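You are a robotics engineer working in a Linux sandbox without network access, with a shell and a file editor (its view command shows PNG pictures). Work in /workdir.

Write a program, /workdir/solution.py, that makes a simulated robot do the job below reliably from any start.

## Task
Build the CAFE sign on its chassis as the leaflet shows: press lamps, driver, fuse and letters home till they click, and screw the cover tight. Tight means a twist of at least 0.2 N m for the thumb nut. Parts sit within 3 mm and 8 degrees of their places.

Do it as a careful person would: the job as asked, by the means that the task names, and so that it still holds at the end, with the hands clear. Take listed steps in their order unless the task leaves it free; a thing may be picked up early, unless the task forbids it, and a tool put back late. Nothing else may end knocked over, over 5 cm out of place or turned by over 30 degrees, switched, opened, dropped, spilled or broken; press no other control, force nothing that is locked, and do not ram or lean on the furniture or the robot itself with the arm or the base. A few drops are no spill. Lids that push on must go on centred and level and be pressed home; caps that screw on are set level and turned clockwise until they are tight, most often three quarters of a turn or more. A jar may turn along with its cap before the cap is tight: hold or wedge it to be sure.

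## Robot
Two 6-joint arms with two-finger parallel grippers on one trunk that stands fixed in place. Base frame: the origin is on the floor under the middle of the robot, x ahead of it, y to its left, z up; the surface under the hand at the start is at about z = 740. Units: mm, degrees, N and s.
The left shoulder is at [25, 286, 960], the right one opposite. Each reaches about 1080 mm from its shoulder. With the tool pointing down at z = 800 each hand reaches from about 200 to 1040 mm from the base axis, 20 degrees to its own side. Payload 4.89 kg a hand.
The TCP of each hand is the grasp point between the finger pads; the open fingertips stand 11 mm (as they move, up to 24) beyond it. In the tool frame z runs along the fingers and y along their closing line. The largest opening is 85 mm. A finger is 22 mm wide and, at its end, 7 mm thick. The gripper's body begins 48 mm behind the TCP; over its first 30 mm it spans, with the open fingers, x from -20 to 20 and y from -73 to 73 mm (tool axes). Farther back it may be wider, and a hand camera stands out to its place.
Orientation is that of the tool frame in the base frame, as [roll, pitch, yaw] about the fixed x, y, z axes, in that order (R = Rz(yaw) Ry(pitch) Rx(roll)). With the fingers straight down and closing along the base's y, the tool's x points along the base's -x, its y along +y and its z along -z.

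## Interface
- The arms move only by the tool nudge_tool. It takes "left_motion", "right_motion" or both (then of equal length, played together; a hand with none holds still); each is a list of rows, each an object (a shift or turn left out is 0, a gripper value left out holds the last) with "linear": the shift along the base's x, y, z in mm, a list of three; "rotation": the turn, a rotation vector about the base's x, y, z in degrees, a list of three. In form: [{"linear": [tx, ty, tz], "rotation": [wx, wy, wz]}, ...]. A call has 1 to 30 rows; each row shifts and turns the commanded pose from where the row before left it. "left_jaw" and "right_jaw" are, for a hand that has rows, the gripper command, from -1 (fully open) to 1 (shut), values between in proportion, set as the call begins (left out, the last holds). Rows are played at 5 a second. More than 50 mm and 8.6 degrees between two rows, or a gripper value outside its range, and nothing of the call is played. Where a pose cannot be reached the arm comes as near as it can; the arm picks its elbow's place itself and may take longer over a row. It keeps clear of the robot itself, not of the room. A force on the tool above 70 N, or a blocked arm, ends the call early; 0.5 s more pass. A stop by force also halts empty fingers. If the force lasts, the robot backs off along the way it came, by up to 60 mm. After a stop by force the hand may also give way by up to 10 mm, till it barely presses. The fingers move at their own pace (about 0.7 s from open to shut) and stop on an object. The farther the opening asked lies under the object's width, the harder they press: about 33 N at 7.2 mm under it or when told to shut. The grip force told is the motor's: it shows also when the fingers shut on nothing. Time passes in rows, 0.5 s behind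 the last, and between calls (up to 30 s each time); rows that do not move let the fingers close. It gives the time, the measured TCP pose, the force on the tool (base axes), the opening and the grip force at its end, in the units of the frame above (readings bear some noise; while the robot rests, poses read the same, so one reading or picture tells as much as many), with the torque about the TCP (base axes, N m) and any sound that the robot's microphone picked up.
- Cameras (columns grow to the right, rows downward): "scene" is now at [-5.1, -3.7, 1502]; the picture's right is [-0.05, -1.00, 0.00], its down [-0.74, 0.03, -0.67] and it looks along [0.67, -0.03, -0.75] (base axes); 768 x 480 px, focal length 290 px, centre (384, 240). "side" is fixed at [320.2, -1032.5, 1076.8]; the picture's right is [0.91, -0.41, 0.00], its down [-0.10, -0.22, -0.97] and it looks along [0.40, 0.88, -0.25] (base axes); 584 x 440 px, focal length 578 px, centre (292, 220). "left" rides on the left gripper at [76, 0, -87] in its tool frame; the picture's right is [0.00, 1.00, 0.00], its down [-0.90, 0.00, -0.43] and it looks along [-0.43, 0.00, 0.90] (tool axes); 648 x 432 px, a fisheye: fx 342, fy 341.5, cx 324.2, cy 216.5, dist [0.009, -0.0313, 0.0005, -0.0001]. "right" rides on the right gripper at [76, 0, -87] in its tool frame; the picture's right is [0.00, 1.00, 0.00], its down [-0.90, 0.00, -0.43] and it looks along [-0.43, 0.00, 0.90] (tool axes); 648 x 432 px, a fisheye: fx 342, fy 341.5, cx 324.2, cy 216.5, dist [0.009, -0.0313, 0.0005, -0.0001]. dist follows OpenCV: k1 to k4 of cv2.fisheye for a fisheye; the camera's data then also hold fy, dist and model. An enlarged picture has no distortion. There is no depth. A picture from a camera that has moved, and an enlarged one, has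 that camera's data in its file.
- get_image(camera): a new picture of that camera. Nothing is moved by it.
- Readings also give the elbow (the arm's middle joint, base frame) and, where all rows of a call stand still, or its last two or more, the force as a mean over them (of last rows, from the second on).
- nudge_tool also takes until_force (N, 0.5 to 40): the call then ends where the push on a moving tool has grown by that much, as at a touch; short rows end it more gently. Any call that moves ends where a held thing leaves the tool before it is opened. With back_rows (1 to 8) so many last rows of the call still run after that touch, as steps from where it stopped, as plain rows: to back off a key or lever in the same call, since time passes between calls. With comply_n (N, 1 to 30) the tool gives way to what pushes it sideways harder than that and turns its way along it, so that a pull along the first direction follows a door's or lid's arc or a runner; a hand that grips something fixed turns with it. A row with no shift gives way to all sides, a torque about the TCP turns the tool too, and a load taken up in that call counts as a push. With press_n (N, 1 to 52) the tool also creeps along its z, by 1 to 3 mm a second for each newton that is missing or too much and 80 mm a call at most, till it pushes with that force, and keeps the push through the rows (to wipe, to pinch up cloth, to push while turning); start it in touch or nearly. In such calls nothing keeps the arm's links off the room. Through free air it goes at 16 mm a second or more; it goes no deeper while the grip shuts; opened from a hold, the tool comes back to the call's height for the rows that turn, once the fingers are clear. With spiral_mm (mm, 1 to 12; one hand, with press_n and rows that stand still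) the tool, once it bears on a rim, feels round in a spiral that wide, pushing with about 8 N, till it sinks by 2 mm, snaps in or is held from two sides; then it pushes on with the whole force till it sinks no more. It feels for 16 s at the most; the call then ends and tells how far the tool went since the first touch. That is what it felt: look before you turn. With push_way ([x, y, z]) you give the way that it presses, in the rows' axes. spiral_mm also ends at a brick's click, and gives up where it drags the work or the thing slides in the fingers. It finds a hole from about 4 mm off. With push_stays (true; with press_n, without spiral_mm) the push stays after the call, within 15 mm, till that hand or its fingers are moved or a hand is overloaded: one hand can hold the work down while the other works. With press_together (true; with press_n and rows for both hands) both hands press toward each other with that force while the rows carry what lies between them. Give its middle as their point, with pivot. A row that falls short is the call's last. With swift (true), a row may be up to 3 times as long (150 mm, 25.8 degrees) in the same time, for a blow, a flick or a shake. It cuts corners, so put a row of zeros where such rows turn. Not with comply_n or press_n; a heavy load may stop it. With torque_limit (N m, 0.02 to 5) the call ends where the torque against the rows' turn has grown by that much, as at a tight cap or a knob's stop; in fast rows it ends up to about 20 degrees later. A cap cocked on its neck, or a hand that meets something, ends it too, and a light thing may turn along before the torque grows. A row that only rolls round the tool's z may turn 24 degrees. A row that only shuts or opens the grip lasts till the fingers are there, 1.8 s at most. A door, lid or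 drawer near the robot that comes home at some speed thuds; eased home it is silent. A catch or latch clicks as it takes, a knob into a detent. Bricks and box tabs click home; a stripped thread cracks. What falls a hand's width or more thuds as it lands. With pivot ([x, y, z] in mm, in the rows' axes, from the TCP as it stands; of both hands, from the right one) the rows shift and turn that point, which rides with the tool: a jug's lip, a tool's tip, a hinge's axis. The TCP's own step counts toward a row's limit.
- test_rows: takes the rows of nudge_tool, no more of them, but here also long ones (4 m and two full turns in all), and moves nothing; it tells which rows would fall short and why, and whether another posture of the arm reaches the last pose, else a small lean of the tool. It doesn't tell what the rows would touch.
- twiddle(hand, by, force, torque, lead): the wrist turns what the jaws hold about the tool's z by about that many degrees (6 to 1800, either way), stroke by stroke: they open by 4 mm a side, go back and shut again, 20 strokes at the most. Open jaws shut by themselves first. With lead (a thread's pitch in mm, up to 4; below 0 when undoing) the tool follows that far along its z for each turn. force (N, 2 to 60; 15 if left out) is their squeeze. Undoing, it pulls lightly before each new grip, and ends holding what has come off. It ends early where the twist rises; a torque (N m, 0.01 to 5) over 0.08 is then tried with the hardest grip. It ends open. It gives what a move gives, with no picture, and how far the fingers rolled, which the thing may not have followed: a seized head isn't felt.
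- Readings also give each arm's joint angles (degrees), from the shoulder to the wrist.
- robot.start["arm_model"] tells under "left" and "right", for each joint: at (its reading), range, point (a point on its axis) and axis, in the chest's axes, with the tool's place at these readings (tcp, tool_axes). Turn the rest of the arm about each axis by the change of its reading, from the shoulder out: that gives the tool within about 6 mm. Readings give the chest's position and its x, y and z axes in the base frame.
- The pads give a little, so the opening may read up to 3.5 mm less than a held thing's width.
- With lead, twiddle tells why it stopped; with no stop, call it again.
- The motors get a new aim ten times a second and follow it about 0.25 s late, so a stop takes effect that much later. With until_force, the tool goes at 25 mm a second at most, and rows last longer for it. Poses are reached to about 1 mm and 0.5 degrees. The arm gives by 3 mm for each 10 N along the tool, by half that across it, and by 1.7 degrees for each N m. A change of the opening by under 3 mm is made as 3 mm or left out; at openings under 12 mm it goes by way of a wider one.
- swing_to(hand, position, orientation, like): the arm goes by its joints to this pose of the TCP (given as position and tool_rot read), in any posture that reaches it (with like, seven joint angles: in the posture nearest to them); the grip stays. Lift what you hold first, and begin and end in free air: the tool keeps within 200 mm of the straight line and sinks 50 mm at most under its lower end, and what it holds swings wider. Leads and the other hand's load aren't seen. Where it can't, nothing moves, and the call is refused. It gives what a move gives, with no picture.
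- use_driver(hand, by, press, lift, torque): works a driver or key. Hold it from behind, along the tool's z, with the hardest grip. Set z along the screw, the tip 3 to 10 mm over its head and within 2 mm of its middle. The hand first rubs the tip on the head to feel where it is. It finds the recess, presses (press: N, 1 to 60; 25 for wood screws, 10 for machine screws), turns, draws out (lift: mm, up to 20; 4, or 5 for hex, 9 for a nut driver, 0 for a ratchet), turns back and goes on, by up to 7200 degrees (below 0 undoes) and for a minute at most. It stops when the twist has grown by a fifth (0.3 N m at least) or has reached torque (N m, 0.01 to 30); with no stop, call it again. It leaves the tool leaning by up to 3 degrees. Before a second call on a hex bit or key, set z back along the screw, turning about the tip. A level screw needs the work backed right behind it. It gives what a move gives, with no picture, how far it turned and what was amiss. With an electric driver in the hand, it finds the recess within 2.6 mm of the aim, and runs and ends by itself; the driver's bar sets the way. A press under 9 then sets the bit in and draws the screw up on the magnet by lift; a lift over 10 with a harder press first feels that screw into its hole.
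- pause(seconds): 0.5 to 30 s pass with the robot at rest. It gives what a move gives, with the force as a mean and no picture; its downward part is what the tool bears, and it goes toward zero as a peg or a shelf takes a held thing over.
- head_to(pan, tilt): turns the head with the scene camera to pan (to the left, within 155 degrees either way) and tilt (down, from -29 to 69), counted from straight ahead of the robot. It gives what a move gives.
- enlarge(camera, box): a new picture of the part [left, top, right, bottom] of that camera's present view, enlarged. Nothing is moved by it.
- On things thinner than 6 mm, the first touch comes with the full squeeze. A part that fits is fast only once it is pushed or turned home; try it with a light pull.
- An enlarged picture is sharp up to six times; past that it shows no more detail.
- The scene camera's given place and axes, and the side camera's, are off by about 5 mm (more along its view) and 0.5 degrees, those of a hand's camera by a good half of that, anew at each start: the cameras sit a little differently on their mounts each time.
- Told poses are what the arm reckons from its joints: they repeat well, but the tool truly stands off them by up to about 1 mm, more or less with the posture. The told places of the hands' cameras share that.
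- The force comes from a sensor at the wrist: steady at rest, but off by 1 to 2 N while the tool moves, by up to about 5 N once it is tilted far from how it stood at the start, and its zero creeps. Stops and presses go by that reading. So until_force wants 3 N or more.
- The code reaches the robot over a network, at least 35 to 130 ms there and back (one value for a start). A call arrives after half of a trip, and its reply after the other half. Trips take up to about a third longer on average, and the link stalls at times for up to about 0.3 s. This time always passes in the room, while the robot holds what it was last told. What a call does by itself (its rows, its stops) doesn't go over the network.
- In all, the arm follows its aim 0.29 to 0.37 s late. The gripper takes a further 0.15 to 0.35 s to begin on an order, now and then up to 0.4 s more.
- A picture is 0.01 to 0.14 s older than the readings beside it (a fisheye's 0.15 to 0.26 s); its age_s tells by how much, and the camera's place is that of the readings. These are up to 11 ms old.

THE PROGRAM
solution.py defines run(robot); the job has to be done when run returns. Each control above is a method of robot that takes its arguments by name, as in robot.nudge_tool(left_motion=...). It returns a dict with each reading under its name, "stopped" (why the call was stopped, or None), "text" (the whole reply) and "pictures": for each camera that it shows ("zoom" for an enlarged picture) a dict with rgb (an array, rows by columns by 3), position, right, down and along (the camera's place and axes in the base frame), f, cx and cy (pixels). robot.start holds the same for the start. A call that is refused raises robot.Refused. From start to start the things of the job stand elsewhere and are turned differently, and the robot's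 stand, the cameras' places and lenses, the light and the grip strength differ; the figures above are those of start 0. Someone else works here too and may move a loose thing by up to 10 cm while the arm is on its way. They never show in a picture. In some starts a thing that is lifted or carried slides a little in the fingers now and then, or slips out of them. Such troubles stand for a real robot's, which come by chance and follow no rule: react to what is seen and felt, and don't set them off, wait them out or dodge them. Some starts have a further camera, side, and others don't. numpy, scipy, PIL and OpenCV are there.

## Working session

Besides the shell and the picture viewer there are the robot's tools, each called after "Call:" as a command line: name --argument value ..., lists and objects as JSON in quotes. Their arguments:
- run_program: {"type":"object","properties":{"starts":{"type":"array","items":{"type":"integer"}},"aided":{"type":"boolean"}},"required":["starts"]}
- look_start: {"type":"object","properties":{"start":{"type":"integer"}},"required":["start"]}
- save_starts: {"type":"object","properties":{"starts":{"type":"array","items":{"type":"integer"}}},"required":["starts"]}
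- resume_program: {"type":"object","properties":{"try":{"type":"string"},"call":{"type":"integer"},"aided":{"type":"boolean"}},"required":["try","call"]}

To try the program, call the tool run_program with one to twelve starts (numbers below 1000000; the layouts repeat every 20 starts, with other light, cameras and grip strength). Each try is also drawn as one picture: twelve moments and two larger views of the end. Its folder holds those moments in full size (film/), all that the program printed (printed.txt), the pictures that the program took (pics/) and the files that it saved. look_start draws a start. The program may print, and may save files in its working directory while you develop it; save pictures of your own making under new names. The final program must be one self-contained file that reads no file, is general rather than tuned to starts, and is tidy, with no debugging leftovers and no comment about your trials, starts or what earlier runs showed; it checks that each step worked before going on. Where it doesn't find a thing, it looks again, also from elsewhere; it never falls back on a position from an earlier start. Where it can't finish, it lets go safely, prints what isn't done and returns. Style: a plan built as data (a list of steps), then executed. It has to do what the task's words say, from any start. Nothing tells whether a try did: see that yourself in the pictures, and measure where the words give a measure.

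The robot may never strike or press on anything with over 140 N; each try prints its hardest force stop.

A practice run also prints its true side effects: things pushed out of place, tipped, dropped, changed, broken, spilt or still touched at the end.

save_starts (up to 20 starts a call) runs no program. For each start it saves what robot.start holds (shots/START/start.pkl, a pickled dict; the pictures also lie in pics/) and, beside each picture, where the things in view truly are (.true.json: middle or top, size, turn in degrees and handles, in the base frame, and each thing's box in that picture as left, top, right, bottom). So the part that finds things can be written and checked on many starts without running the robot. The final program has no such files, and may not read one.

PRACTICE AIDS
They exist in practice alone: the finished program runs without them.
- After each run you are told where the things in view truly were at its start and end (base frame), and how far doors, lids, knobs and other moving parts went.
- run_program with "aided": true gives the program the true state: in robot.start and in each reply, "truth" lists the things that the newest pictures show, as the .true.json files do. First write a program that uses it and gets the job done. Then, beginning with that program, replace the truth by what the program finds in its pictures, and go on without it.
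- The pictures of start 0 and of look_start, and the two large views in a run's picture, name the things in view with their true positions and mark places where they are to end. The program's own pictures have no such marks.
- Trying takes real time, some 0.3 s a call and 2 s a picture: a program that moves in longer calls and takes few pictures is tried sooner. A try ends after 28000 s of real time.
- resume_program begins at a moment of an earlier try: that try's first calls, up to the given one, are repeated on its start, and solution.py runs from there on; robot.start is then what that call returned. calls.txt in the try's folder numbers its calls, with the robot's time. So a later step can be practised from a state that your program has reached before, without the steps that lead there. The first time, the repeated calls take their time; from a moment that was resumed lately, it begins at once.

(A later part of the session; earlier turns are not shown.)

```bash
cd /workdir; grep -n "slid?" -A1 runs/014_*/log.txt | grep -v "^--" | cut -c1-200 | head -120
```

```text
runs/014_start204/log.txt:40:[46 70s 85r]   slid? 0.65 0.66
runs/014_start204/log.txt-41-[46 70s 85r]     fit lamp # 14 [-1.0, -0.6, -0.06, -0.13, 0.01, 0.01] q 0.65 
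runs/014_start204/log.txt:44:[49 72s 92r]   slid? 0.63 0.62
runs/014_start204/log.txt-45-[49 72s 92r]     fit lamp # 16 [0.04, 0.3, 0.04, 0.03, 0.14, 0.0] q 0.63 
runs/014_start204/log.txt:89:[81 123s 153r]   slid? 0.62 0.64
runs/014_start204/log.txt-90-[81 123s 153r]     fit lamp # 22 [0.72, -0.52, -0.04, -0.05, 0.05, 0.0] q 0.62 
runs/014_start204/log.txt:93:[84 126s 160r]   slid? 0.62 0.61
runs/014_start204/log.txt-94-[84 126s 160r]     fit lamp # 24 [0.02, -0.19, 0.05, -0.04, 0.14, 0.01] q 0.62 
runs/014_start204/log.txt:113:[97 153s 187r]   slid? 0.61 0.67
runs/014_start204/log.txt-114-[97 153s 187r]     fit lamp # 26 [0.44, -0.71, -0.02, -0.05, -0.05, 0.01] q 0.61 
runs/014_start204/log.txt:117:[100 156s 193r]   slid? 0.66 0.58
runs/014_start204/log.txt-118-[100 156s 193r]     fit lamp # 28 [-0.76, -0.04, -0.03, -0.03, 0.11, 0.01] q 0.66 
runs/014_start204/log.txt:172:[141 219s 263r]   slid? 0.69 0.78
runs/014_start204/log.txt-173-[141 219s 263r]     fit fuse # 34 [-1.1, -0.29, -0.0, 0.0, -0.01, 0.0] q 0.69 
runs/014_start204/log.txt:338:[269 414s 484r]   slid? 0.51 1.0
runs/014_start204/log.txt-339-[269 414s 484r]     fit letter A # 59 [0.07, -0.53, -3.21, 0.21, -0.65, 0.02] q 1.0 
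runs/014_start206/log.txt:41:[45 79s 90r]   slid? 0.59 0.63
runs/014_start206/log.txt-42-[45 79s 90r]     fit lamp # 12 [-0.28, 0.41, -0.04, -0.18, 0.08, 0.0] q 0.59 
runs/014_start206/log.txt:45:[48 81s 96r]   slid? 0.58 0.61
runs/014_start206/log.txt-46-[48 81s 96r]     fit lamp # 14 [-0.14, -0.01, 0.03, 0.18, 0.13, -0.0] q 0.58 
runs/014_start206/log.txt:68:[64 109s 126r]   slid? 0.51 0.62
runs/014_start206/log.txt-69-[64 109s 126r]     fit lamp # 16 [0.06, 0.37, -0.04, -0.34, 0.06, 0.01] q 0.51 
runs/014_start206/log.txt:72:[67 112s 132r]   slid? 0.65 0.66
runs/014_start206/log.txt-73-[67 112s 132r]     fit lamp # 18 [-0.25, 0.19, 0.06, -0.12, 0.06, 0.01] q 0.65 
runs/014_start207/log.txt:40:[43 65s 80r]   slid? 0.62 0.65
runs/014_start207/log.txt-41-[43 65s 80r]     fit lamp # 12 [-0.3, -0.44, -0.06, -0.09, 0.08, 0.0] q 0.62 
runs/014_start207/log.txt:67:[63 93s 112r]   slid? 0.67 0.7
runs/014_start207/log.txt-68-[63 93s 112r]     fit lamp # 16 [-0.59, -0.7, -0.06, -0.07, 0.07, 0.0] q 0.67 
runs/014_start207/log.txt:94:[83 122s 146r]   slid? 0.66 0.68
runs/014_start207/log.txt-95-[83 122s 146r]     fit lamp # 20 [0.16, -0.72, -0.04, -0.01, 0.07, -0.0] q 0.66 
runs/014_start207/log.txt:189:[158 240s 275r]   slid? 0.63 0.94
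runs/014_start207/log.txt-190-[158 240s 275r]     fit fuse # 35 [-1.27, -0.24, 3.55, -0.0, -3.57, -0.0] q 0.94 
runs/014_start207/log.txt:236:[196 284s 337r]   slid? 0.52 0.87
runs/014_start207/log.txt-237-[196 284s 337r]     fit fuse # 46 [-2.38, 0.09, -1.48, -0.0, 0.67, 0.02] q 0.87 
runs/014_start207/log.txt:240:[199 287s 345r]   slid? 0.54 0.94
runs/014_start207/log.txt-241-[199 287s 345r]     fit fuse # 48 [-2.07, -0.38, 3.25, 0.0, -1.64, -0.0] q 0.94 
runs/014_start207/log.txt:553:[438 804s 1058r]   slid? 0.57 0.59
runs/014_start207/log.txt-554-[438 804s 1058r]     fit nut # 97 [-0.64, -0.4, -0.03, -0.03, -0.02, 0.0] q 0.57 
runs/014_start208/log.txt:56:[54 85s 107r]   slid? 0.55 0.54
runs/014_start208/log.txt-57-[54 85s 107r]     fit lamp # 14 [-0.0, -0.35, 0.01, 0.07, 0.1, 0.0] q 0.55 
runs/014_start208/log.txt:60:[57 88s 114r]   slid? 0.62 0.61
runs/014_start208/log.txt-61-[57 88s 114r]     fit lamp # 16 [0.04, -0.24, 0.04, 0.13, 0.13, 0.01] q 0.62 
runs/014_start208/log.txt:84:[74 118s 147r]   slid? 0.64 0.62
runs/014_start208/log.txt-85-[74 118s 147r]     fit lamp # 18 [0.42, -0.95, 0.04, 0.03, 0.0, -0.0] q 0.64 
runs/014_start208/log.txt:110:[93 143s 180r]   slid? 0.66 0.56
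runs/014_start208/log.txt-111-[93 143s 180r]     fit lamp # 22 [-0.73, -1.47, -0.01, -0.04, 0.01, 0.01] q 0.66 
runs/014_start209/log.txt:40:[44 75s 85r]   slid? 0.64 0.63
runs/014_start209/log.txt-41-[44 75s 85r]     fit lamp # 12 [-0.1, 0.74, 0.03, 0.04, 0.06, -0.0] q 0.64 
runs/014_start209/log.txt:44:[47 77s 92r]   slid? 0.63 0.75
runs/014_start209/log.txt-45-[47 77s 92r]     fit lamp # 14 [-0.27, -0.02, 0.16, -0.06, -0.13, 0.0] q 0.63 
runs/014_start209/log.txt:55:[54 86s 106r]   slid? 0.62 0.75
runs/014_start209/log.txt-56-[54 86s 106r]     fit lamp # 16 [-0.08, -0.06, 0.14, -0.02, -0.1, 0.01] q 0.62 
runs/014_start209/log.txt:79:[70 121s 135r]   slid? 0.6 0.64
runs/014_start209/log.txt-80-[70 121s 135r]     fit lamp # 18 [-1.0, 0.01, -0.05, -0.15, 0.04, 0.0] q 0.6 
runs/014_start209/log.txt:83:[73 123s 141r]   slid? 0.62 0.62
runs/014_start209/log.txt-84-[73 123s 141r]     fit lamp # 20 [-0.03, -0.2, -0.02, 0.13, 0.15, -0.01] q 0.62 
runs/014_start209/log.txt:106:[89 149s 167r]   slid? 0.51 0.51
runs/014_start209/log.txt-107-[89 149s 167r]     fit lamp # 22 [1.91, 0.57, 0.03, 0.1, 0.07, -0.01] q 0.51 
runs/014_start209/log.txt:133:[109 181s 204r]   slid? 0.63 0.62
runs/014_start209/log.txt-134-[109 181s 204r]     fit lamp # 26 [1.13, 0.36, 0.05, 0.03, -0.01, -0.0] q 0.63 
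runs/014_start209/log.txt:137:[112 183s 210r]   slid? 0.69 0.69
runs/014_start209/log.txt-138-[112 183s 210r]     fit lamp # 28 [-0.01, 0.25, 0.07, -0.05, 0.01, -0.01] q 0.69 
runs/014_start209/log.txt:213:[177 287s 321r]   slid? 0.67 0.65
runs/014_start209/log.txt-214-[177 287s 321r]     fit fuse # 41 [0.59, -0.37, 0.03, -0.0, 0.03, 0.0] q 0.67 
runs/014_start209/log.txt:239:[196 320s 353r]   slid? 0.58 0.98
runs/014_start209/log.txt-240-[196 320s 353r]     fit collar # 43 [3.1, 0.22, 2.11, -0.95, -0.65, 0.01] q 0.98 
runs/014_start210/log.txt:29:[34 55s 68r]   slid? 0.56 0.56
runs/014_start210/log.txt-30-[34 55s 68r]     fit lamp # 10 [-0.17, 0.39, -0.01, -0.03, 0.08, 0.0] q 0.56 
runs/014_start210/log.txt:33:[37 57s 76r]   slid? 0.55 0.55
runs/014_start210/log.txt-34-[37 57s 76r]     fit lamp # 12 [0.01, -0.13, 0.08, 0.06, 0.13, -0.0] q 0.55 
runs/014_start210/log.txt:57:[54 82s 102r]   slid? 0.55 0.58
runs/014_start210/log.txt-58-[54 82s 102r]     fit lamp # 14 [0.51, 0.26, -0.04, -0.12, 0.09, 0.01] q 0.55 
runs/014_start210/log.txt:61:[57 84s 109r]   slid? 0.55 0.55
runs/014_start210/log.txt-62-[57 84s 109r]     fit lamp # 16 [-0.02, 0.03, 0.08, 0.01, 0.15, 0.0] q 0.55 
runs/014_start210/log.txt:86:[75 109s 135r]   slid? 0.58 0.62
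runs/014_start210/log.txt-87-[75 109s 135r]     fit lamp # 18 [-0.6, 0.19, -0.06, -0.14, 0.07, 0.0] q 0.58 
runs/014_start210/log.txt:90:[78 112s 143r]   slid? 0.58 0.62
runs/014_start210/log.txt-91-[78 112s 143r]     fit lamp # 20 [0.01, 0.14, 0.07, -0.1, 0.12, -0.0] q 0.58 
runs/014_start210/log.txt:115:[96 138s 169r]   slid? 0.56 0.56
runs/014_start210/log.txt-116-[96 138s 169r]     fit lamp # 22 [-0.72, 0.3, -0.05, -0.1, 0.08, 0.01] q 0.56 
runs/014_start210/log.txt:119:[99 142s 177r]   slid? 0.56 0.65
runs/014_start210/log.txt-120-[99 142s 177r]     fit lamp # 24 [-0.05, 0.06, 0.1, -0.03, 0.01, -0.0] q 0.56 
runs/014_start211/log.txt:29:[34 56s 67r]   slid? 0.54 0.54
runs/014_start211/log.txt-30-[34 56s 67r]     fit lamp # 10 [1.77, -0.74, -0.0, 0.07, 0.1, -0.0] q 0.54 
runs/014_start211/log.txt:33:[37 58s 74r]   slid? 0.59 0.59
runs/014_start211/log.txt-34-[37 58s 74r]     fit lamp # 12 [0.23, -0.33, 0.03, -0.01, 0.12, -0.0] q 0.59 
runs/014_start211/log.txt:43:[43 66s 87r]   slid? 0.6 0.58
runs/014_start211/log.txt-44-[43 66s 87r]     fit lamp # 14 [0.07, 0.39, 0.06, 0.04, 0.11, 0.0] q 0.6 
runs/014_start211/log.txt:96:[82 127s 149r]   slid? 0.52 0.56
runs/014_start211/log.txt-97-[82 127s 149r]     fit lamp # 20 [-1.3, -0.83, -0.02, -0.04, 0.06, 0.01] q 0.52 
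runs/014_start211/log.txt:100:[85 129s 156r]   slid? 0.64 0.64
runs/014_start211/log.txt-101-[85 129s 156r]     fit lamp # 22 [-0.03, -0.14, 0.06, -0.01, 0.09, 0.01] q 0.64 
runs/014_start211/log.txt:124:[102 157s 183r]   slid? 0.69 0.67
runs/014_start211/log.txt-125-[102 157s 183r]     fit lamp # 24 [0.09, -0.98, 0.03, -0.03, 0.07, 0.0] q 0.69 
runs/014_start211/log.txt:138:[112 168s 204r]   slid? 0.68 0.84
runs/014_start211/log.txt-139-[112 168s 204r]     fit lamp # 28 [-0.67, 0.03, 1.12, 0.01, -0.28, -0.01] q 0.84 
runs/014_start211/log.txt:331:[261 417s 478r]   slid? 0.5 1.0
runs/014_start211/log.txt-332-[261 417s 478r]     fit letter C # 62 [1.03, -1.04, -2.83, -0.03, 0.11, 0.02] q 1.0 
runs/014_start211/log.txt:483:[380 607s 722r]   slid? 0.66 0.7
runs/014_start211/log.txt-484-[380 607s 722r]     fit nut # 83 [-1.27, -0.46, -0.02, -0.01, -0.04, -0.0] q 0.66 
runs/014_start212/log.txt:30:[35 57s 69r]   slid? 0.65 0.66
runs/014_start212/log.txt-31-[35 57s 69r]     fit lamp # 10 [-0.03, 0.16, -0.03, -0.18, 0.09, 0.01] q 0.65 
runs/014_start212/log.txt:34:[38 60s 76r]   slid? 0.65 0.64
runs/014_start212/log.txt-35-[38 60s 76r]     fit lamp # 12 [0.07, -0.09, 0.06, -0.21, 0.13, -0.01] q 0.65 
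runs/014_start212/log.txt:57:[54 82s 102r]   slid? 0.69 0.7
runs/014_start212/log.txt-58-[54 82s 102r]     fit lamp # 14 [-1.58, 0.13, -0.05, -0.25, 0.06, 0.01] q 0.69 
runs/014_start212/log.txt:61:[57 85s 109r]   slid? 0.64 0.64
runs/014_start212/log.txt-62-[57 85s 109r]     fit lamp # 16 [0.38, -0.06, 0.05, -0.13, 0.13, -0.01] q 0.64 
runs/014_start212/log.txt:87:[76 113s 141r]   slid? 0.64 0.72
runs/014_start212/log.txt-88-[76 113s 141r]     fit lamp # 18 [-2.28, 0.12, -0.07, -0.24, 0.05, 0.01] q 0.64 
runs/014_start212/log.txt:91:[79 115s 148r]   slid? 0.66 0.66
runs/014_start212/log.txt-92-[79 115s 148r]     fit lamp # 20 [-0.03, -0.12, 0.03, -0.08, 0.12, 0.0] q 0.66 
runs/014_start212/log.txt:193:[165 245s 292r]   slid? 0.56 0.94
runs/014_start212/log.txt-194-[165 245s 292r]     fit fuse # 38 [-2.11, 0.3, 3.58, -0.0, -2.68, -0.01] q 0.94 
runs/014_start212/log.txt:289:[240 337s 419r]   slid? 0.4 0.97
runs/014_start212/log.txt-290-[240 337s 419r]     fit collar # 57 [0.76, 0.37, -5.36, -0.33, 0.83, -0.03] q 0.97 
runs/014_start212/log.txt:313:[257 363s 449r]   slid? 0.19 0.98
runs/014_start212/log.txt-314-[257 363s 449r]     fit collar # 61 [-0.94, 0.06, -6.55, -0.23, -0.68, 0.0] q 0.98 
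```

View /workdir/v/a.png

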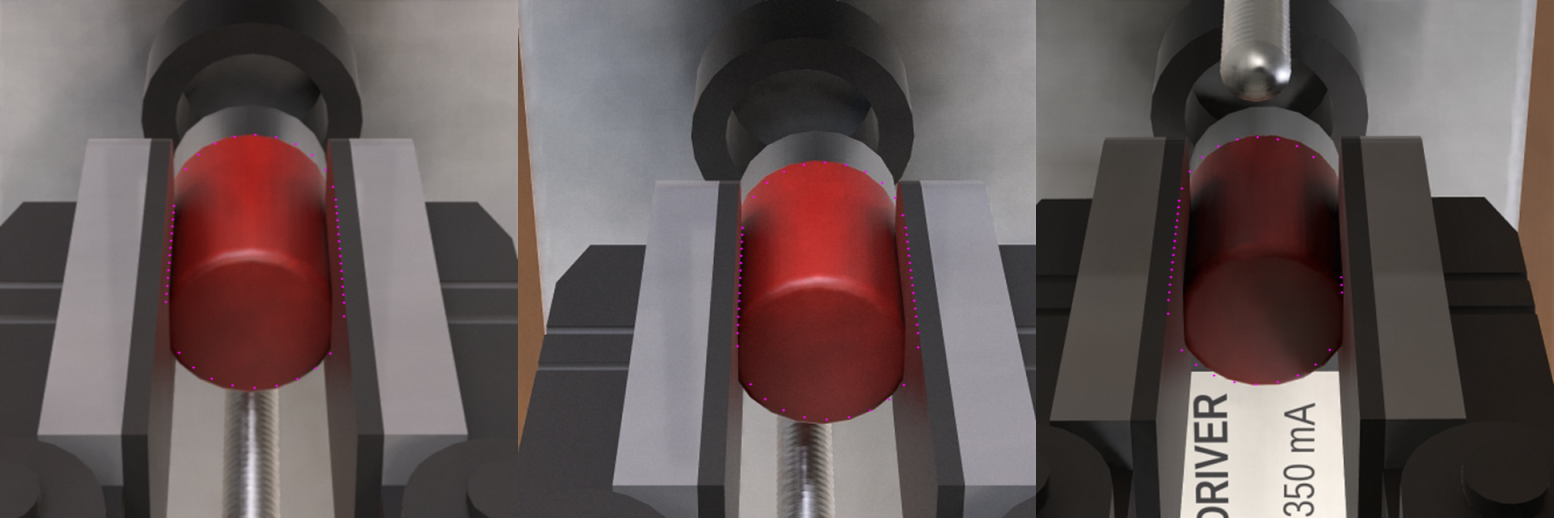

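```bash
cd /workdir; sed -n 278,335p runs/014_start212/log.txt | cut -c1-230; echo; sed -n 328,350p runs/014_start204/log.txt | cut -c1-230; echo; sed -n 322,345p runs/014_start211/log.txt | cut -c1-230
```

```text
[232 325s 404r]       . l 2 [0.0, 0.0, 39.2] {} -> [793.1, 81.0, 833.6] [179.9, 0.1, 91.2] F [0.7, 0.5, -0.1] T [-0.08, 0.08, -0.01] w 62.1  
[232 325s 404r] DONE collar 1
[232 325s 404r] collar 2 route left 270 0 [765.2, 202.25, 740.0, 72.9, 0.0, 0.0] True [-36.0, 30.9, 22.0, 90.0, 0.0, 0.0] 1.2
[233 328s 406r]       . l 9 [-27.9, 121.3, -1.0] {'t_jaw': -0.6} -> [765.5, 202.7, 833.4] [-179.8, -0.1, 162.7] F [-0.1, 0.4, -0.2] T [-0.07, -0.03, 0.0] w 67.9  
[234 328s 409r]   spotted collar [767.62, 197.14, 740.0, 72.77, 0.0, 0.0] 0.65 expected [765.2, 202.25, 740.0, 72.9, 0.0, 0.0]
[235 329s 410r]       . l 1 [2.1, -5.6, -34.5] {} -> [767.2, 196.0, 798.8] [-179.8, -0.1, 162.8] F [0.1, 0.3, 0.5] T [-0.06, 0.01, 0.0] w 67.9  
[236 331s 411r]       . l 6 [0.4, 1.1, -25.9] {'force': 5.0} -> [767.9, 197.5, 772.6] [179.6, 0.2, 162.8] F [-0.3, 0.1, 1.0] T [-0.02, -0.05, 0.0] w 67.9  
[237 333s 412r]       . l 1 [0.0, 0.0, 0.0] {'t_jaw': 1.0} -> [767.9, 197.5, 772.9] [179.6, 0.2, 162.8] F [-0.3, 0.1, 1.1] T [-0.01, -0.06, 0.0] w 53.9  
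[238 334s 413r]       . l 3 [0.0, 0.0, 76.3] {} -> [768.0, 197.6, 849.5] [179.6, 0.2, 162.8] F [0.6, 0.0, -0.2] T [0.0, 0.09, -0.01] w 53.9  
[239 337s 415r]       . l 10 [25.1, -189.1, -0.6] {} -> [792.5, 8.6, 848.3] [-179.8, 0.0, 90.5] F [0.2, 0.5, -0.1] T [-0.07, 0.03, 0.01] w 53.9  
[240 337s 419r]     fit sign # 57 [-0.93, 0.62, 0.14, -0.21, 0.12, -0.12] q 0.91 [763.08, -26.58, 740.14, -89.7, 0.12, -0.12]
[240 337s 419r]   slid? 0.4 0.97
[240 337s 419r]     fit collar # 57 [0.76, 0.37, -5.36, -0.33, 0.83, -0.03] q 0.97 
[241 339s 420r]       . l 4 [1.0, 1.9, -17.9] {'force': 5.0} -> [794.6, 11.1, 830.5] [-179.7, 0.5, 90.6] F [0.0, 0.5, 0.1] T [-0.07, -0.01, 0.0] w 53.9  
[242 339s 423r]     fit sign # 58 [0.15, 0.09, 0.06, 0.14, 0.1, -0.16] q 0.86 [763.17, -26.73, 740.06, -89.56, 0.1, -0.16]
[243 339s 426r]     fit collar # 59 [-0.38, 0.01, 0.27, -0.04, 0.09, 0.02] q 0.98 
[243 339s 426r]   off at hover [0.85, 1.24, 30.48, -0.21, 0.14, 0.31]
[244 340s 426r]       . l 1 [-1.0, -1.0, -3.5] {} -> [793.4, 10.3, 826.9] [179.8, 1.0, 90.6] F [0.5, 0.3, 1.0] T [-0.04, 0.07, 0.0] w 53.9  
[245 342s 428r]       . l 7 [0.2, -0.2, -19.9] {'force': 4.0} -> [793.4, 10.4, 807.4] [-179.7, 1.0, 91.1] F [0.2, 0.4, 0.2] T [-0.05, 0.03, 0.0] w 53.9  
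[246 344s 430r]       . l 6 [0.2, -0.3, -8.9] {'force': 3.5} -> [793.5, 9.6, 800.2] [-179.9, 0.6, 91.0] F [-0.6, 0.7, 0.5] T [-0.05, -0.07, 0.0] w 53.9 stopped in row 6 (left hand): the force on the tool changed by as much 
[246 344s 430r]   touched at [-0.04, -0.37, 0.19, 0.19, -0.06, 0.21]
[247 346s 433r]       . l 5 [0.0, 0.0, -4.9] {'force': 9} -> [793.7, 9.7, 800.2] [-180.0, 0.6, 91.1] F [0.0, 0.6, 1.3] T [-0.09, -0.05, 0.01] w 53.9 stopped in row 5 (left hand): the force on the tool changed by as much 
[247 346s 433r]   pushed to [0.23, -0.27, 0.19, 0.29, -0.16, 0.21] False
[248 348s 434r]       . l 1 [0.0, 0.0, 0.0] {'t_jaw': -0.46} -> [793.7, 9.7, 800.1] [-180.0, 0.6, 91.1] F [-0.2, 0.5, 0.3] T [-0.07, -0.03, 0.0] w 62.1  
[249 349s 434r]       . l 2 [0.0, 0.0, 34.1] {} -> [793.3, 9.9, 833.6] [-180.0, 0.6, 91.1] F [0.2, 0.5, -0.3] T [-0.08, 0.03, -0.01] w 62.1  
[249 349s 434r] DONE collar 2
[249 349s 434r] collar 3 route left 0 0 [726.1, 359.76, 740.0, 37.97, 0.0, 0.0] True [36.0, 30.9, 22.0, 0.0, 0.0, 0.0] 1.2
[250 353s 436r]       . l 16 [-67.2, 349.9, -1.0] {'t_jaw': -0.6} -> [726.0, 360.8, 832.2] [-179.9, -0.2, -142.3] F [0.5, 0.1, 0.5] T [0.01, 0.05, 0.0] w 67.9  
[251 353s 439r]   spotted collar [725.28, 360.87, 740.0, 34.38, 0.0, 0.0] 0.7 expected [726.1, 359.76, 740.0, 37.97, 0.0, 0.0]
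[252 354s 439r]       . l 1 [-0.7, 0.1, -33.3] {} -> [725.1, 360.3, 799.5] [-180.0, 0.1, -145.6] F [-0.2, 0.3, 1.0] T [-0.04, -0.03, 0.0] w 67.9  
[253 356s 440r]       . l 6 [0.2, 0.6, -26.6] {'force': 5.0} -> [725.2, 360.5, 772.9] [180.0, 0.1, -145.5] F [0.6, 0.4, 1.2] T [-0.06, 0.08, 0.01] w 67.9  
[254 358s 442r]       . l 1 [0.0, 0.0, 0.0] {'t_jaw': 1.0} -> [725.2, 360.5, 773.0] [180.0, 0.1, -145.5] F [0.5, 0.1, 1.2] T [-0.04, 0.08, 0.0] w 53.9  
[255 359s 443r]       . l 3 [0.0, 0.0, 76.0] {} -> [725.0, 361.0, 848.0] [180.0, 0.1, -145.5] F [0.0, 0.3, -0.4] T [-0.06, -0.01, -0.01] w 53.9  
[256 363s 447r]       . l 16 [69.3, -423.3, 1.0] {} -> [793.9, -63.1, 849.1] [-180.0, 0.1, 90.3] F [0.2, 0.7, 0.4] T [-0.11, 0.02, -0.01] w 53.9  
[257 363s 449r]     fit sign # 61 [0.36, 0.18, -0.86, 0.07, -0.04, -0.02] q 0.8 [763.35, -27.09, 739.14, -89.49, -0.04, -0.02]
[257 363s 449r]   slid? 0.19 0.98
[257 363s 449r]     fit collar # 61 [-0.94, 0.06, -6.55, -0.23, -0.68, 0.0] q 0.98 
[258 364s 451r]       . l 4 [0.6, -0.9, -18.4] {'force': 5.0} -> [794.9, -63.5, 831.1] [179.9, -0.8, 91.0] F [0.3, 0.5, 1.4] T [-0.09, 0.05, -0.01] w 53.9  
[259 364s 453r]     fit sign # 62 [-0.1, -0.03, 0.24, -0.05, 0.03, -0.14] q 0.8 [763.32, -26.98, 740.24, -89.54, 0.03, -0.14]
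[260 364s 456r]     fit collar # 63 [0.28, 0.07, 0.37, -0.09, 0.15, -0.01] q 0.99 
[260 364s 456r]   off at hover [-0.25, 0.45, 29.78, 0.23, 0.24, 0.22]
[261 366s 457r]       . l 1 [-0.4, -0.1, -2.8] {} -> [794.0, -63.9, 828.1] [-179.6, -0.4, 90.5] F [0.2, 0.5, 0.7] T [-0.07, 0.04, 0.01] w 53.9  
[262 368s 458r]       . l 7 [0.5, 0.3, -19.8] {'force': 4.0} -> [795.0, -64.2, 808.6] [179.9, -0.4, 91.0] F [-0.6, 1.4, 0.9] T [-0.2, -0.09, 0.01] w 53.9  
[263 370s 461r]       . l 6 [-0.5, 0.6, -8.8] {'force': 3.5} -> [795.1, -63.4, 801.6] [-180.0, -0.8, 90.6] F [-0.2, -0.1, 1.7] T [-0.12, 0.01, 0.01] w 53.9 stopped in row 6 (left hand): the force on the tool changed by as much 
[263 370s 461r]   touched at [-0.33, 0.66, 0.28, -0.17, 0.24, 0.12]
[264 372s 463r]       . l 5 [0.0, 0.0, -5.0] {'force': 9} -> [795.2, -63.5, 801.6] [-180.0, -0.8, 90.6] F [-0.2, 0.1, 1.8] T [-0.13, -0.02, 0.03] w 53.9 stopped in row 5 (left hand): the force on the tool changed by as much 
[264 372s 463r]   pushed to [-0.23, 0.76, 0.28, -0.17, 0.24, 0.12] False
[265 373s 464r]       . l 1 [0.0, 0.0, 0.0] {'t_jaw': -0.46} -> [795.2, -63.4, 801.6] [-180.0, -0.8, 90.6] F [-0.2, 0.2, 0.7] T [-0.04, -0.02, 0.0] w 62.1  
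[266 374s 465r]       . l 2 [0.0, 0.0, 32.7] {} -> [794.9, -63.4, 834.1] [-180.0, -0.8, 90.6] F [0.7, 0.5, 0.0] T [-0.08, 0.09, -0.01] w 62.1  
[266 374s 465r] DONE collar 3
[266 374s 465r] collar 4 route left 0 -10 [899.72, 62.58, 740.0, -1.86, 0.0, 0.0] False [610.0, -32.0, 740.0, 0.0, 0.0, 0.0] 5.0
[267 378s 467r]       . l 13 [102.3, 126.1, 0.1] {'t_jaw': -0.6} -> [897.5, 63.1, 834.2] [-179.9, 9.9, 178.3] F [-0.4, 0.3, 1.0] T [-0.05, -0.03, -0.01] w 67.9  
[268 378s 470r]   spotted collar [898.55, 58.13, 740.0, -3.39, 0.0, 0.0] 0.67 expected [899.72, 62.58, 740.0, -1.86, 0.0, 0.0]
[269 379s 470r]       . l 1 [-1.4, -4.8, -33.7] {} -> [896.2, 57.4, 800.6] [-179.9, 9.9, 176.7] F [0.3, 0.6, 0.8] T [-0.09, 0.07, -0.01] w 67.9  
[270 381s 471r]       . l 6 [-0.1, 0.9, -26.1] {'force': 5.0} -> [896.2, 58.7, 774.9] [-179.9, 9.9, 176.8] F [0.5, 0.9, 1.1] T [-0.14, 0.1, -0.03] w 67.9  
[271 383s 473r]       . l 1 [0.0, 0.0, 0.0] {'t_jaw': 1.0} -> [896.3, 58.7, 775.2] [-179.9, 10.1, 176.5] F [0.5, 0.1, 3.4] T [-0.04, 0.09, -0.01] w 53.9  
[272 384s 474r]       . l 3 [0.0, 0.0, 76.1] {} -> [895.5, 58.8, 850.2] [-180.0, 10.1, 176.5] F [0.5, 0.1, 0.4] T [-0.03, 0.08, -0.02] w 53.9  
[273 386s 475r]       . l 7 [-287.7, -90.8, 1.0] {} -> [608.4, -32.1, 851.3] [-179.9, 10.3, -179.9] F [1.1, 0.4, 0.0] T [-0.05, 0.16, -0.02] w 53.9  

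[261 402s 471r] DONE letter C
[261 402s 471r] letter A route left 0 0 [728.46, -177.83, 740.0, -26.13, 0.0, 0.0] True [-36.0, 30.9, 44.0, 0.0, 0.0, 0.0] 4.5
[262 405s 473r]       . l 9 [-61.3, -378.3, -1.7] {'t_jaw': -0.6} -> [728.0, -177.6, 832.7] [-179.9, 0.1, 154.0] F [1.6, 0.2, 0.1] T [-0.04, 0.21, -0.01] w 67.8  
[263 405s 475r]   spotted letter A [727.72, -179.08, 740.0, -26.11, 0.0, 0.0] 0.66 expected [728.46, -177.83, 740.0, -26.13, 0.0, 0.0]
[264 406s 476r]       . l 1 [-0.3, -1.5, -36.8] {} -> [728.6, -179.1, 796.0] [-179.8, 0.1, 154.0] F [1.1, 0.2, 0.5] T [-0.04, 0.12, 0.01] w 67.8  
[265 408s 477r]       . l 6 [-0.9, 0.0, -27.6] {'force': 5.0} -> [727.7, -179.1, 767.7] [179.7, -0.1, 154.0] F [0.9, -0.1, 0.6] T [0.01, 0.12, 0.01] w 67.8  
[266 411s 478r]       . l 1 [0.0, 0.0, 0.0] {'t_jaw': 1.0} -> [727.7, -179.1, 767.8] [179.7, -0.1, 154.0] F [1.6, 0.0, 0.7] T [-0.01, 0.22, 0.01] w 54.1  
[267 412s 480r]       . l 3 [0.0, 0.0, 76.2] {} -> [727.7, -179.1, 844.2] [179.7, -0.1, 154.0] F [1.1, 0.6, -0.5] T [-0.08, 0.13, -0.01] w 54.1  
[268 414s 482r]       . l 8 [72.9, 307.4, -0.4] {} -> [800.6, 128.2, 843.8] [-180.0, -0.1, 99.4] F [1.3, -0.4, -0.1] T [0.06, 0.16, 0.0] w 54.1  
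[269 414s 484r]     fit sign # 59 [-3.21, 0.62, 0.2, -0.34, 0.08, 0.06] q 0.91 [776.15, 90.9, 740.2, -80.83, 0.08, 0.06]
[269 414s 484r]   slid? 0.51 1.0
[269 414s 484r]     fit letter A # 59 [0.07, -0.53, -3.21, 0.21, -0.65, 0.02] q 1.0 
[270 416s 485r]       . l 1 [0.8, 2.9, 0.0] {} -> [801.6, 131.1, 843.3] [179.9, -0.7, 98.9] F [0.9, -0.8, 0.2] T [0.1, 0.11, 0.0] w 54.1  
[271 417s 485r]       . l 3 [-0.2, 0.0, -14.0] {'force': 5.0} -> [800.5, 131.1, 829.4] [179.9, -0.6, 98.9] F [1.1, -0.1, 0.5] T [0.02, 0.14, 0.02] w 54.1  
[272 417s 488r]     fit sign # 60 [2.61, -0.26, 0.22, 0.44, -0.03, -0.05] q 0.93 [776.31, 88.28, 740.22, -80.4, -0.03, -0.05]
[273 417s 490r]     fit letter A # 61 [0.36, 0.02, 0.3, 0.03, -0.23, 0.0] q 0.99 
[273 417s 490r]   off at hover [-1.98, -0.41, 14.53, -0.47, -0.25, 0.18]
[274 418s 491r]       . l 1 [0.8, -2.0, -3.5] {} -> [801.8, 129.4, 825.5] [-179.6, -0.7, 99.3] F [0.5, -0.2, 0.6] T [0.01, 0.05, 0.02] w 54.1  
[275 421s 494r]       . l 9 [-0.5, -0.3, -12.1] {'force': 3.5} -> [801.6, 129.0, 815.9] [-179.7, -1.2, 99.4] F [1.2, 0.0, 1.6] T [-0.08, 0.13, 0.01] w 54.1 stopped in row 9 (left hand): the force on the tool changed by as much 
[275 421s 494r]   touched at [-0.06, 0.12, 1.03, 0.04, 0.35, -0.22]
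[276 424s 498r]       . l 12 [0.0, 0.0, -11.4] {'force': 28} -> [801.3, 128.7, 814.7] [179.9, -1.0, 99.4] F [-4.6, 1.7, 22.1] T [0.02, 0.29, 0.03] w 54.1  {'heard': 'snap'}
[277 425s 499r]       . l 1 [0.0, 0.0, 6.1] {} -> [801.3, 128.7, 814.7] [179.9, -1.0, 99.4] F [-2.1, 0.6, 10.2] T [0.0, 0.11, 0.02] w 54.1  
[278 426s 500r]       . l 1 [0.0, 0.0, 2.6] {} -> [801.3, 128.7, 814.7] [179.9, -1.0, 99.4] F [-0.8, 0.3, 4.9] T [-0.06, 0.01, 0.02] w 54.1  

[253 402s 464r]       . l 16 [-397.4, 465.1, 316.0] {} -> [379.8, 379.7, 1150.2] [-180.0, 0.2, -179.9] F [-0.2, -0.3, -0.9] T [0.07, -0.03, 0.0] w 62.0  
[254 405s 467r]       . r 13 [465.1, 62.2, -316.8] {'t_jaw': -0.6} -> [844.9, -316.8, 832.2] [-180.0, 0.1, 113.2] F [0.0, -0.2, 0.4] T [0.02, -0.02, 0.01] w 68.8  
[255 405s 469r]   spotted letter C [844.57, -316.55, 740.0, 112.37, 0.0, 0.0] 0.84 expected [845.48, -317.63, 740.0, 113.18, 0.0, 0.0]
[256 407s 469r]       . r 1 [-0.3, 0.2, -36.3] {} -> [845.0, -317.0, 795.3] [-179.9, 0.0, 112.2] F [0.3, 0.0, 0.9] T [0.0, 0.05, 0.0] w 68.8  
[257 409s 470r]       . r 6 [-0.4, 0.4, -26.9] {'force': 5.0} -> [844.3, -317.1, 768.4] [180.0, 0.0, 112.2] F [0.2, -0.7, 0.6] T [0.1, 0.02, 0.02] w 68.4  
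[258 411s 472r]       . r 1 [0.0, 0.0, 0.0] {'t_jaw': 1.0} -> [844.7, -316.7, 768.6] [180.0, 0.0, 112.2] F [-0.1, -0.6, 0.9] T [0.08, -0.01, 0.01] w 54.0  
[259 412s 472r]       . r 3 [0.0, 0.0, 76.0] {} -> [844.3, -316.6, 844.8] [180.0, 0.0, 112.2] F [0.1, -0.1, 0.2] T [0.02, 0.01, -0.02] w 54.0  
[260 417s 476r]       . r 20 [-67.0, 448.0, -0.2] {} -> [778.1, 131.6, 845.2] [179.8, -0.2, -90.0] F [0.0, -0.7, 0.4] T [0.1, -0.01, -0.01] w 54.0  
[261 417s 478r]     fit sign # 62 [-0.51, 2.95, 0.34, -0.02, -0.01, -0.22] q 0.8 [748.84, 23.85, 740.34, -90.31, -0.01, -0.22]
[261 417s 478r]   slid? 0.5 1.0
[261 417s 478r]     fit letter C # 62 [1.03, -1.04, -2.83, -0.03, 0.11, 0.02] q 1.0 
[262 419s 479r]       . r 4 [1.5, -0.8, -15.6] {'force': 5.0} -> [780.2, 130.7, 829.2] [179.8, 0.3, -90.0] F [0.2, -0.3, 0.5] T [0.04, 0.03, 0.01] w 54.0  
[263 419s 481r]     fit sign # 63 [0.37, -0.46, 0.37, -0.24, -0.04, -0.24] q 0.78 [748.38, 23.49, 740.37, -90.55, -0.04, -0.24]
[264 419s 483r]     fit letter C # 64 [-0.15, 0.05, 0.31, -0.06, -0.21, 0.04] q 0.98 
[264 419s 483r]   off at hover [-0.35, 0.5, 13.91, 0.46, 0.43, -0.01]
[265 420s 484r]       . r 1 [-0.6, -0.1, -2.9] {} -> [780.1, 130.7, 826.2] [179.8, -0.2, -90.5] F [0.1, -0.5, 0.7] T [0.06, 0.02, 0.01] w 54.0  
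[266 423s 487r]       . r 9 [-0.5, -0.1, -12.4] {'force': 3.5} -> [779.4, 131.0, 816.8] [179.8, -0.2, -90.5] F [0.1, -0.4, 1.5] T [0.08, -0.01, 0.01] w 54.0 stopped in row 9 (right hand): the force on the tool changed by as muc 
[266 423s 487r]   touched at [-0.37, -0.24, 1.5, -0.04, -0.07, -0.01]
[267 426s 491r]       . r 12 [0.0, 0.0, -11.9] {'force': 28} -> [779.3, 131.0, 816.3] [-179.7, 0.1, -90.5] F [-0.9, -0.2, 19.1] T [0.07, -0.01, 0.01] w 54.0  
[268 427s 493r]       . r 1 [0.0, 0.0, 5.2] {} -> [779.4, 131.0, 816.5] [-179.9, 0.2, -90.5] F [0.1, 0.0, 12.8] T [0.17, 0.0, 0.01] w 54.0  
[269 428s 494r]       . r 1 [0.0, 0.0, 3.3] {} -> [779.3, 131.0, 816.6] [-180.0, 0.1, -90.6] F [0.5, 0.7, 6.0] T [0.14, -0.07, -0.01] w 54.0  
[270 428s 496r]       . r 1 [0.0, 0.0, 1.3] {} -> [779.4, 131.0, 816.7] [179.9, -0.1, -90.5] F [-0.8, -0.7, 4.9] T [0.08, -0.04, 0.01] w 54.0  
[270 428s 496r]   pushed to [-0.42, -0.18, 1.4, -0.04, 0.03, 0.09] False
[271 432s 500r]       . r 13 [0.0, 0.0, -12.4] {'force': 30} -> [779.5, 130.8, 815.3] [-179.9, 0.2, -90.5] F [-3.0, -4.1, 24.5] T [0.12, 0.14, 0.03] w 54.0  {'heard': 'snap'}
```

```bash
cd /workdir
grep -l "left the tool" runs/*/log.txt; for f in $(grep -l "left the tool" runs/*/log.txt); do echo $f; grep -B5 -A4 "left the tool" $f | cut -c1-330; done; ls runs/014_start210; tail -5 runs/014_start210/printed.txt
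```

```text
runs/013_start101/log.txt
runs/014_start210/log.txt
runs/014_start211/log.txt
runs/013_start101/log.txt
[358 499s 830r]   spotted letter C [892.81, -413.22, 740.0, -113.44, 0.0, 0.0] 0.7 expected [891.93, -411.98, 740.0, -112.63, 0.0, 0.0]
[359 501s 830r]       . r 1 [0.5, -1.6, -36.4] {} -> [893.4, -413.7, 796.7] [-179.7, 0.0, -113.6] F [0.4, 0.0, 0.0] T [0.01, 0.04, -0.01] w 68.9  
[360 503s 832r]       . r 6 [-0.6, 0.5, -28.3] {'force': 5.0} -> [892.4, -412.4, 768.2] [-180.0, 0.4, -113.1] F [-0.2, 0.0, -0.5] T [0.0, -0.05, 0.01] w 68.4  
[361 505s 834r]       . r 1 [0.0, 0.0, 0.0] {'t_jaw': 1.0} -> [892.4, -412.5, 767.8] [-180.0, 0.5, -113.1] F [-0.3, -0.6, -0.7] T [0.07, -0.07, 0.0] w 53.9  
[362 506s 835r]       . r 3 [0.0, 0.0, 76.2] {} -> [891.7, -413.0, 843.7] [-180.0, 0.4, -113.1] F [-0.6, -0.5, -0.3] T [0.08, -0.11, -0.01] w 53.9  
[363 509s 838r]       . r 17 [-46.5, 251.3, 0.1] {} -> [860.8, -242.2, 844.0] [179.8, -0.1, 157.9] F [0.3, -1.1, -0.8] T [0.18, 0.01, 0.0] w 11.7 stopped in row 12 (right hand): the held thing left the tool; the comm 
[363 509s 838r] TROUBLE the part slipped out of the fingers
[364 513s 841r]       . r 14 [-480.8, -137.8, 306.0] {} -> [380.1, -379.3, 1149.9] [-179.9, 0.2, 179.9] F [-0.2, -0.5, -0.5] T [0.08, -0.05, 0.0] w 0.0  
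[368 513s 851r] survey [825.47, -50.39, 740.0, 116.6, 0.0, 0.0] 0.79 wall 624.0 [[1031.76, -74.0, 740.0, 1.29, 22.0, 0.0]] [('cover', 675, 301, 110, 0.88), ('letter C', 872, -274, -170, 0.8), ('letter A', 665, -460, 129, 0.79), ('letter F', 612, -197, -41, 0.79), ('letter E', 779, -296, 21, 0.75), ('nut', 590, -298, 9, 0.71), ('
[368 513s 851r] letter C route right 180 0 [871.98, -274.03, 740.0, -169.57, 0.0, 0.0] True [-108.0, 30.0, 44.0, 0.0, 0.0, 0.0] 3.3
runs/014_start210/log.txt
[109 158s 195r]       . l 10 [-172.3, -259.0, -0.6] {'t_jaw': 0.06} -> [602.8, -265.3, 838.2] [179.9, 0.1, 167.1] F [0.2, -0.2, 0.7] T [0.05, 0.04, 0.0] w 39.6  
[110 158s 197r]   spotted driver [603.27, -262.48, 740.0, -13.6, 0.0, 0.0] 0.77 expected [602.88, -265.39, 740.0, -13.22, 0.0, 0.0]
[111 159s 198r]       . l 1 [0.5, 2.8, -38.7] {} -> [603.3, -262.4, 799.6] [-179.9, -0.3, 166.4] F [0.1, 0.2, 1.0] T [-0.01, 0.02, 0.02] w 39.6  
[112 161s 199r]       . l 7 [-0.0, -0.1, -32.1] {'force': 5.0} -> [603.7, -262.5, 767.2] [180.0, 0.1, 166.4] F [0.0, -0.1, 0.9] T [0.02, 0.01, 0.02] w 39.6  
[113 162s 200r]       . l 1 [0.0, 0.0, 0.0] {'t_jaw': 1.0} -> [603.8, -262.5, 767.3] [180.0, 0.1, 166.4] F [0.1, -0.2, 1.2] T [0.04, 0.01, 0.02] w 25.9  
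[114 164s 202r]       . l 3 [0.0, 0.0, 76.0] {} -> [603.8, -262.7, 843.5] [180.0, 0.2, 166.4] F [-0.1, -0.2, 0.1] T [0.03, -0.01, -0.01] w 0.0 stopped in row 3 (left hand): the held thing left the tool; the comman 
[114 164s 202r] TROUBLE the part slipped out of the fingers
[115 168s 204r]       . l 17 [-223.8, 642.7, 306.5] {} -> [379.5, 379.3, 1148.8] [-179.7, 0.0, 179.9] F [-0.5, -0.2, -0.1] T [0.03, -0.06, 0.0] w 0.0  
[119 168s 214r] survey [744.9, 101.45, 740.0, -89.27, 0.0, 0.0] 0.79 wall 782.0 [[981.09, 79.0, 740.0, 2.56, 22.0, 0.0]] [('cover', 694, 571, 155, 0.88), ('letter C', 586, 27, 82, 0.82), ('letter A', 939, -206, 5, 0.7), ('letter F', 744, -244, -165, 0.74), ('letter E', 922, 87, 80, 0.7), ('collar', 870, 418, 16, 0.82), ('collar'
[120 175s 217r]       . l 11 [380.5, -229.3, -198.8] {'t_jaw': -1.0} -> [760.0, 151.1, 950.6] [179.7, -0.2, 179.9] F [-1.1, -0.1, 0.7] T [-0.01, -0.14, 0.01] w 85.1  
runs/014_start211/log.txt
[152 247s 290r]   spotted fuse [622.53, -302.8, 740.0, -0.0, 0.0, 0.0] 0.81 expected [621.92, -306.34, 740.0, 0.0, 0.0, 0.0]
[153 248s 291r]       . r 1 [0.0, 3.0, -38.6] {} -> [622.2, -303.3, 800.7] [179.7, 0.2, -179.7] F [0.2, -0.7, 0.0] T [0.09, 0.02, 0.01] w 27.6  
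[154 250s 292r]       . r 6 [0.3, 0.5, -25.7] {'force': 5.0} -> [622.5, -302.9, 775.4] [-179.7, 0.0, 179.7] F [0.6, -0.5, 0.5] T [0.07, 0.08, 0.01] w 27.6  
[155 251s 292r]       . r 1 [0.0, 0.0, 0.0] {'t_jaw': 1.0} -> [622.4, -302.9, 775.3] [-179.7, 0.0, 179.7] F [0.3, -0.3, 0.5] T [0.04, 0.03, 0.0] w 13.6  
[156 252s 293r]       . r 3 [0.0, 0.0, 76.0] {} -> [622.4, -302.9, 851.2] [-179.7, 0.0, 179.7] F [0.3, -0.1, 0.1] T [0.02, 0.05, -0.01] w 13.6  
[157 254s 295r]       . r 12 [83.2, 297.1, 0.1] {} -> [659.0, -171.1, 851.5] [179.8, -0.2, -140.7] F [0.2, -0.4, 0.4] T [0.06, 0.01, -0.01] w 0.0 stopped in row 6 (right hand): the held thing left the tool; the comma 
[157 254s 295r] TROUBLE the part slipped out of the fingers
[158 257s 297r]       . r 11 [-279.0, -208.9, 298.5] {} -> [378.8, -379.9, 1149.1] [179.8, 0.3, -179.9] F [0.1, -0.4, 0.1] T [0.06, 0.03, 0.0] w 0.0  
[162 257s 305r] survey [746.41, 23.33, 740.0, -89.22, 0.0, 0.0] 0.82 wall 678.0 [[957.31, -32.0, 740.0, -7.91, 22.0, -0.0]] [('cover', 560, 101, 58, 0.87), ('letter C', 845, -318, 113, 0.77), ('letter A', 645, -193, -68, 0.79), ('letter F', 691, -343, 99, 0.76), ('letter E', 875, -70, -84, 0.68), ('collar', 643, 445, 34, 0.83), 
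[162 257s 305r] fuse route right 300 0 [647.31, -252.95, 740.0, -0.0, 0.0, 0.0] True [29.0, -41.2, 21.5, -120.0, 0.0, 0.0] 5.3
calls.txt
film
film.png
fits.pkl
log.txt
pics
printed.txt
solution.py
state_108.gz
state_45.gz
state_67.gz
state_88.gz
trouble: no driver is in sight
trouble: no driver is in sight
trouble: no driver is in sight
left ['driver', 'fuse', 'collar 1', 'collar 2', 'collar 3', 'collar 4', 'letter C', 'letter A', 'letter F', 'letter E', 'cover', 'nut 1', 'nut 2']
303.6 393
```

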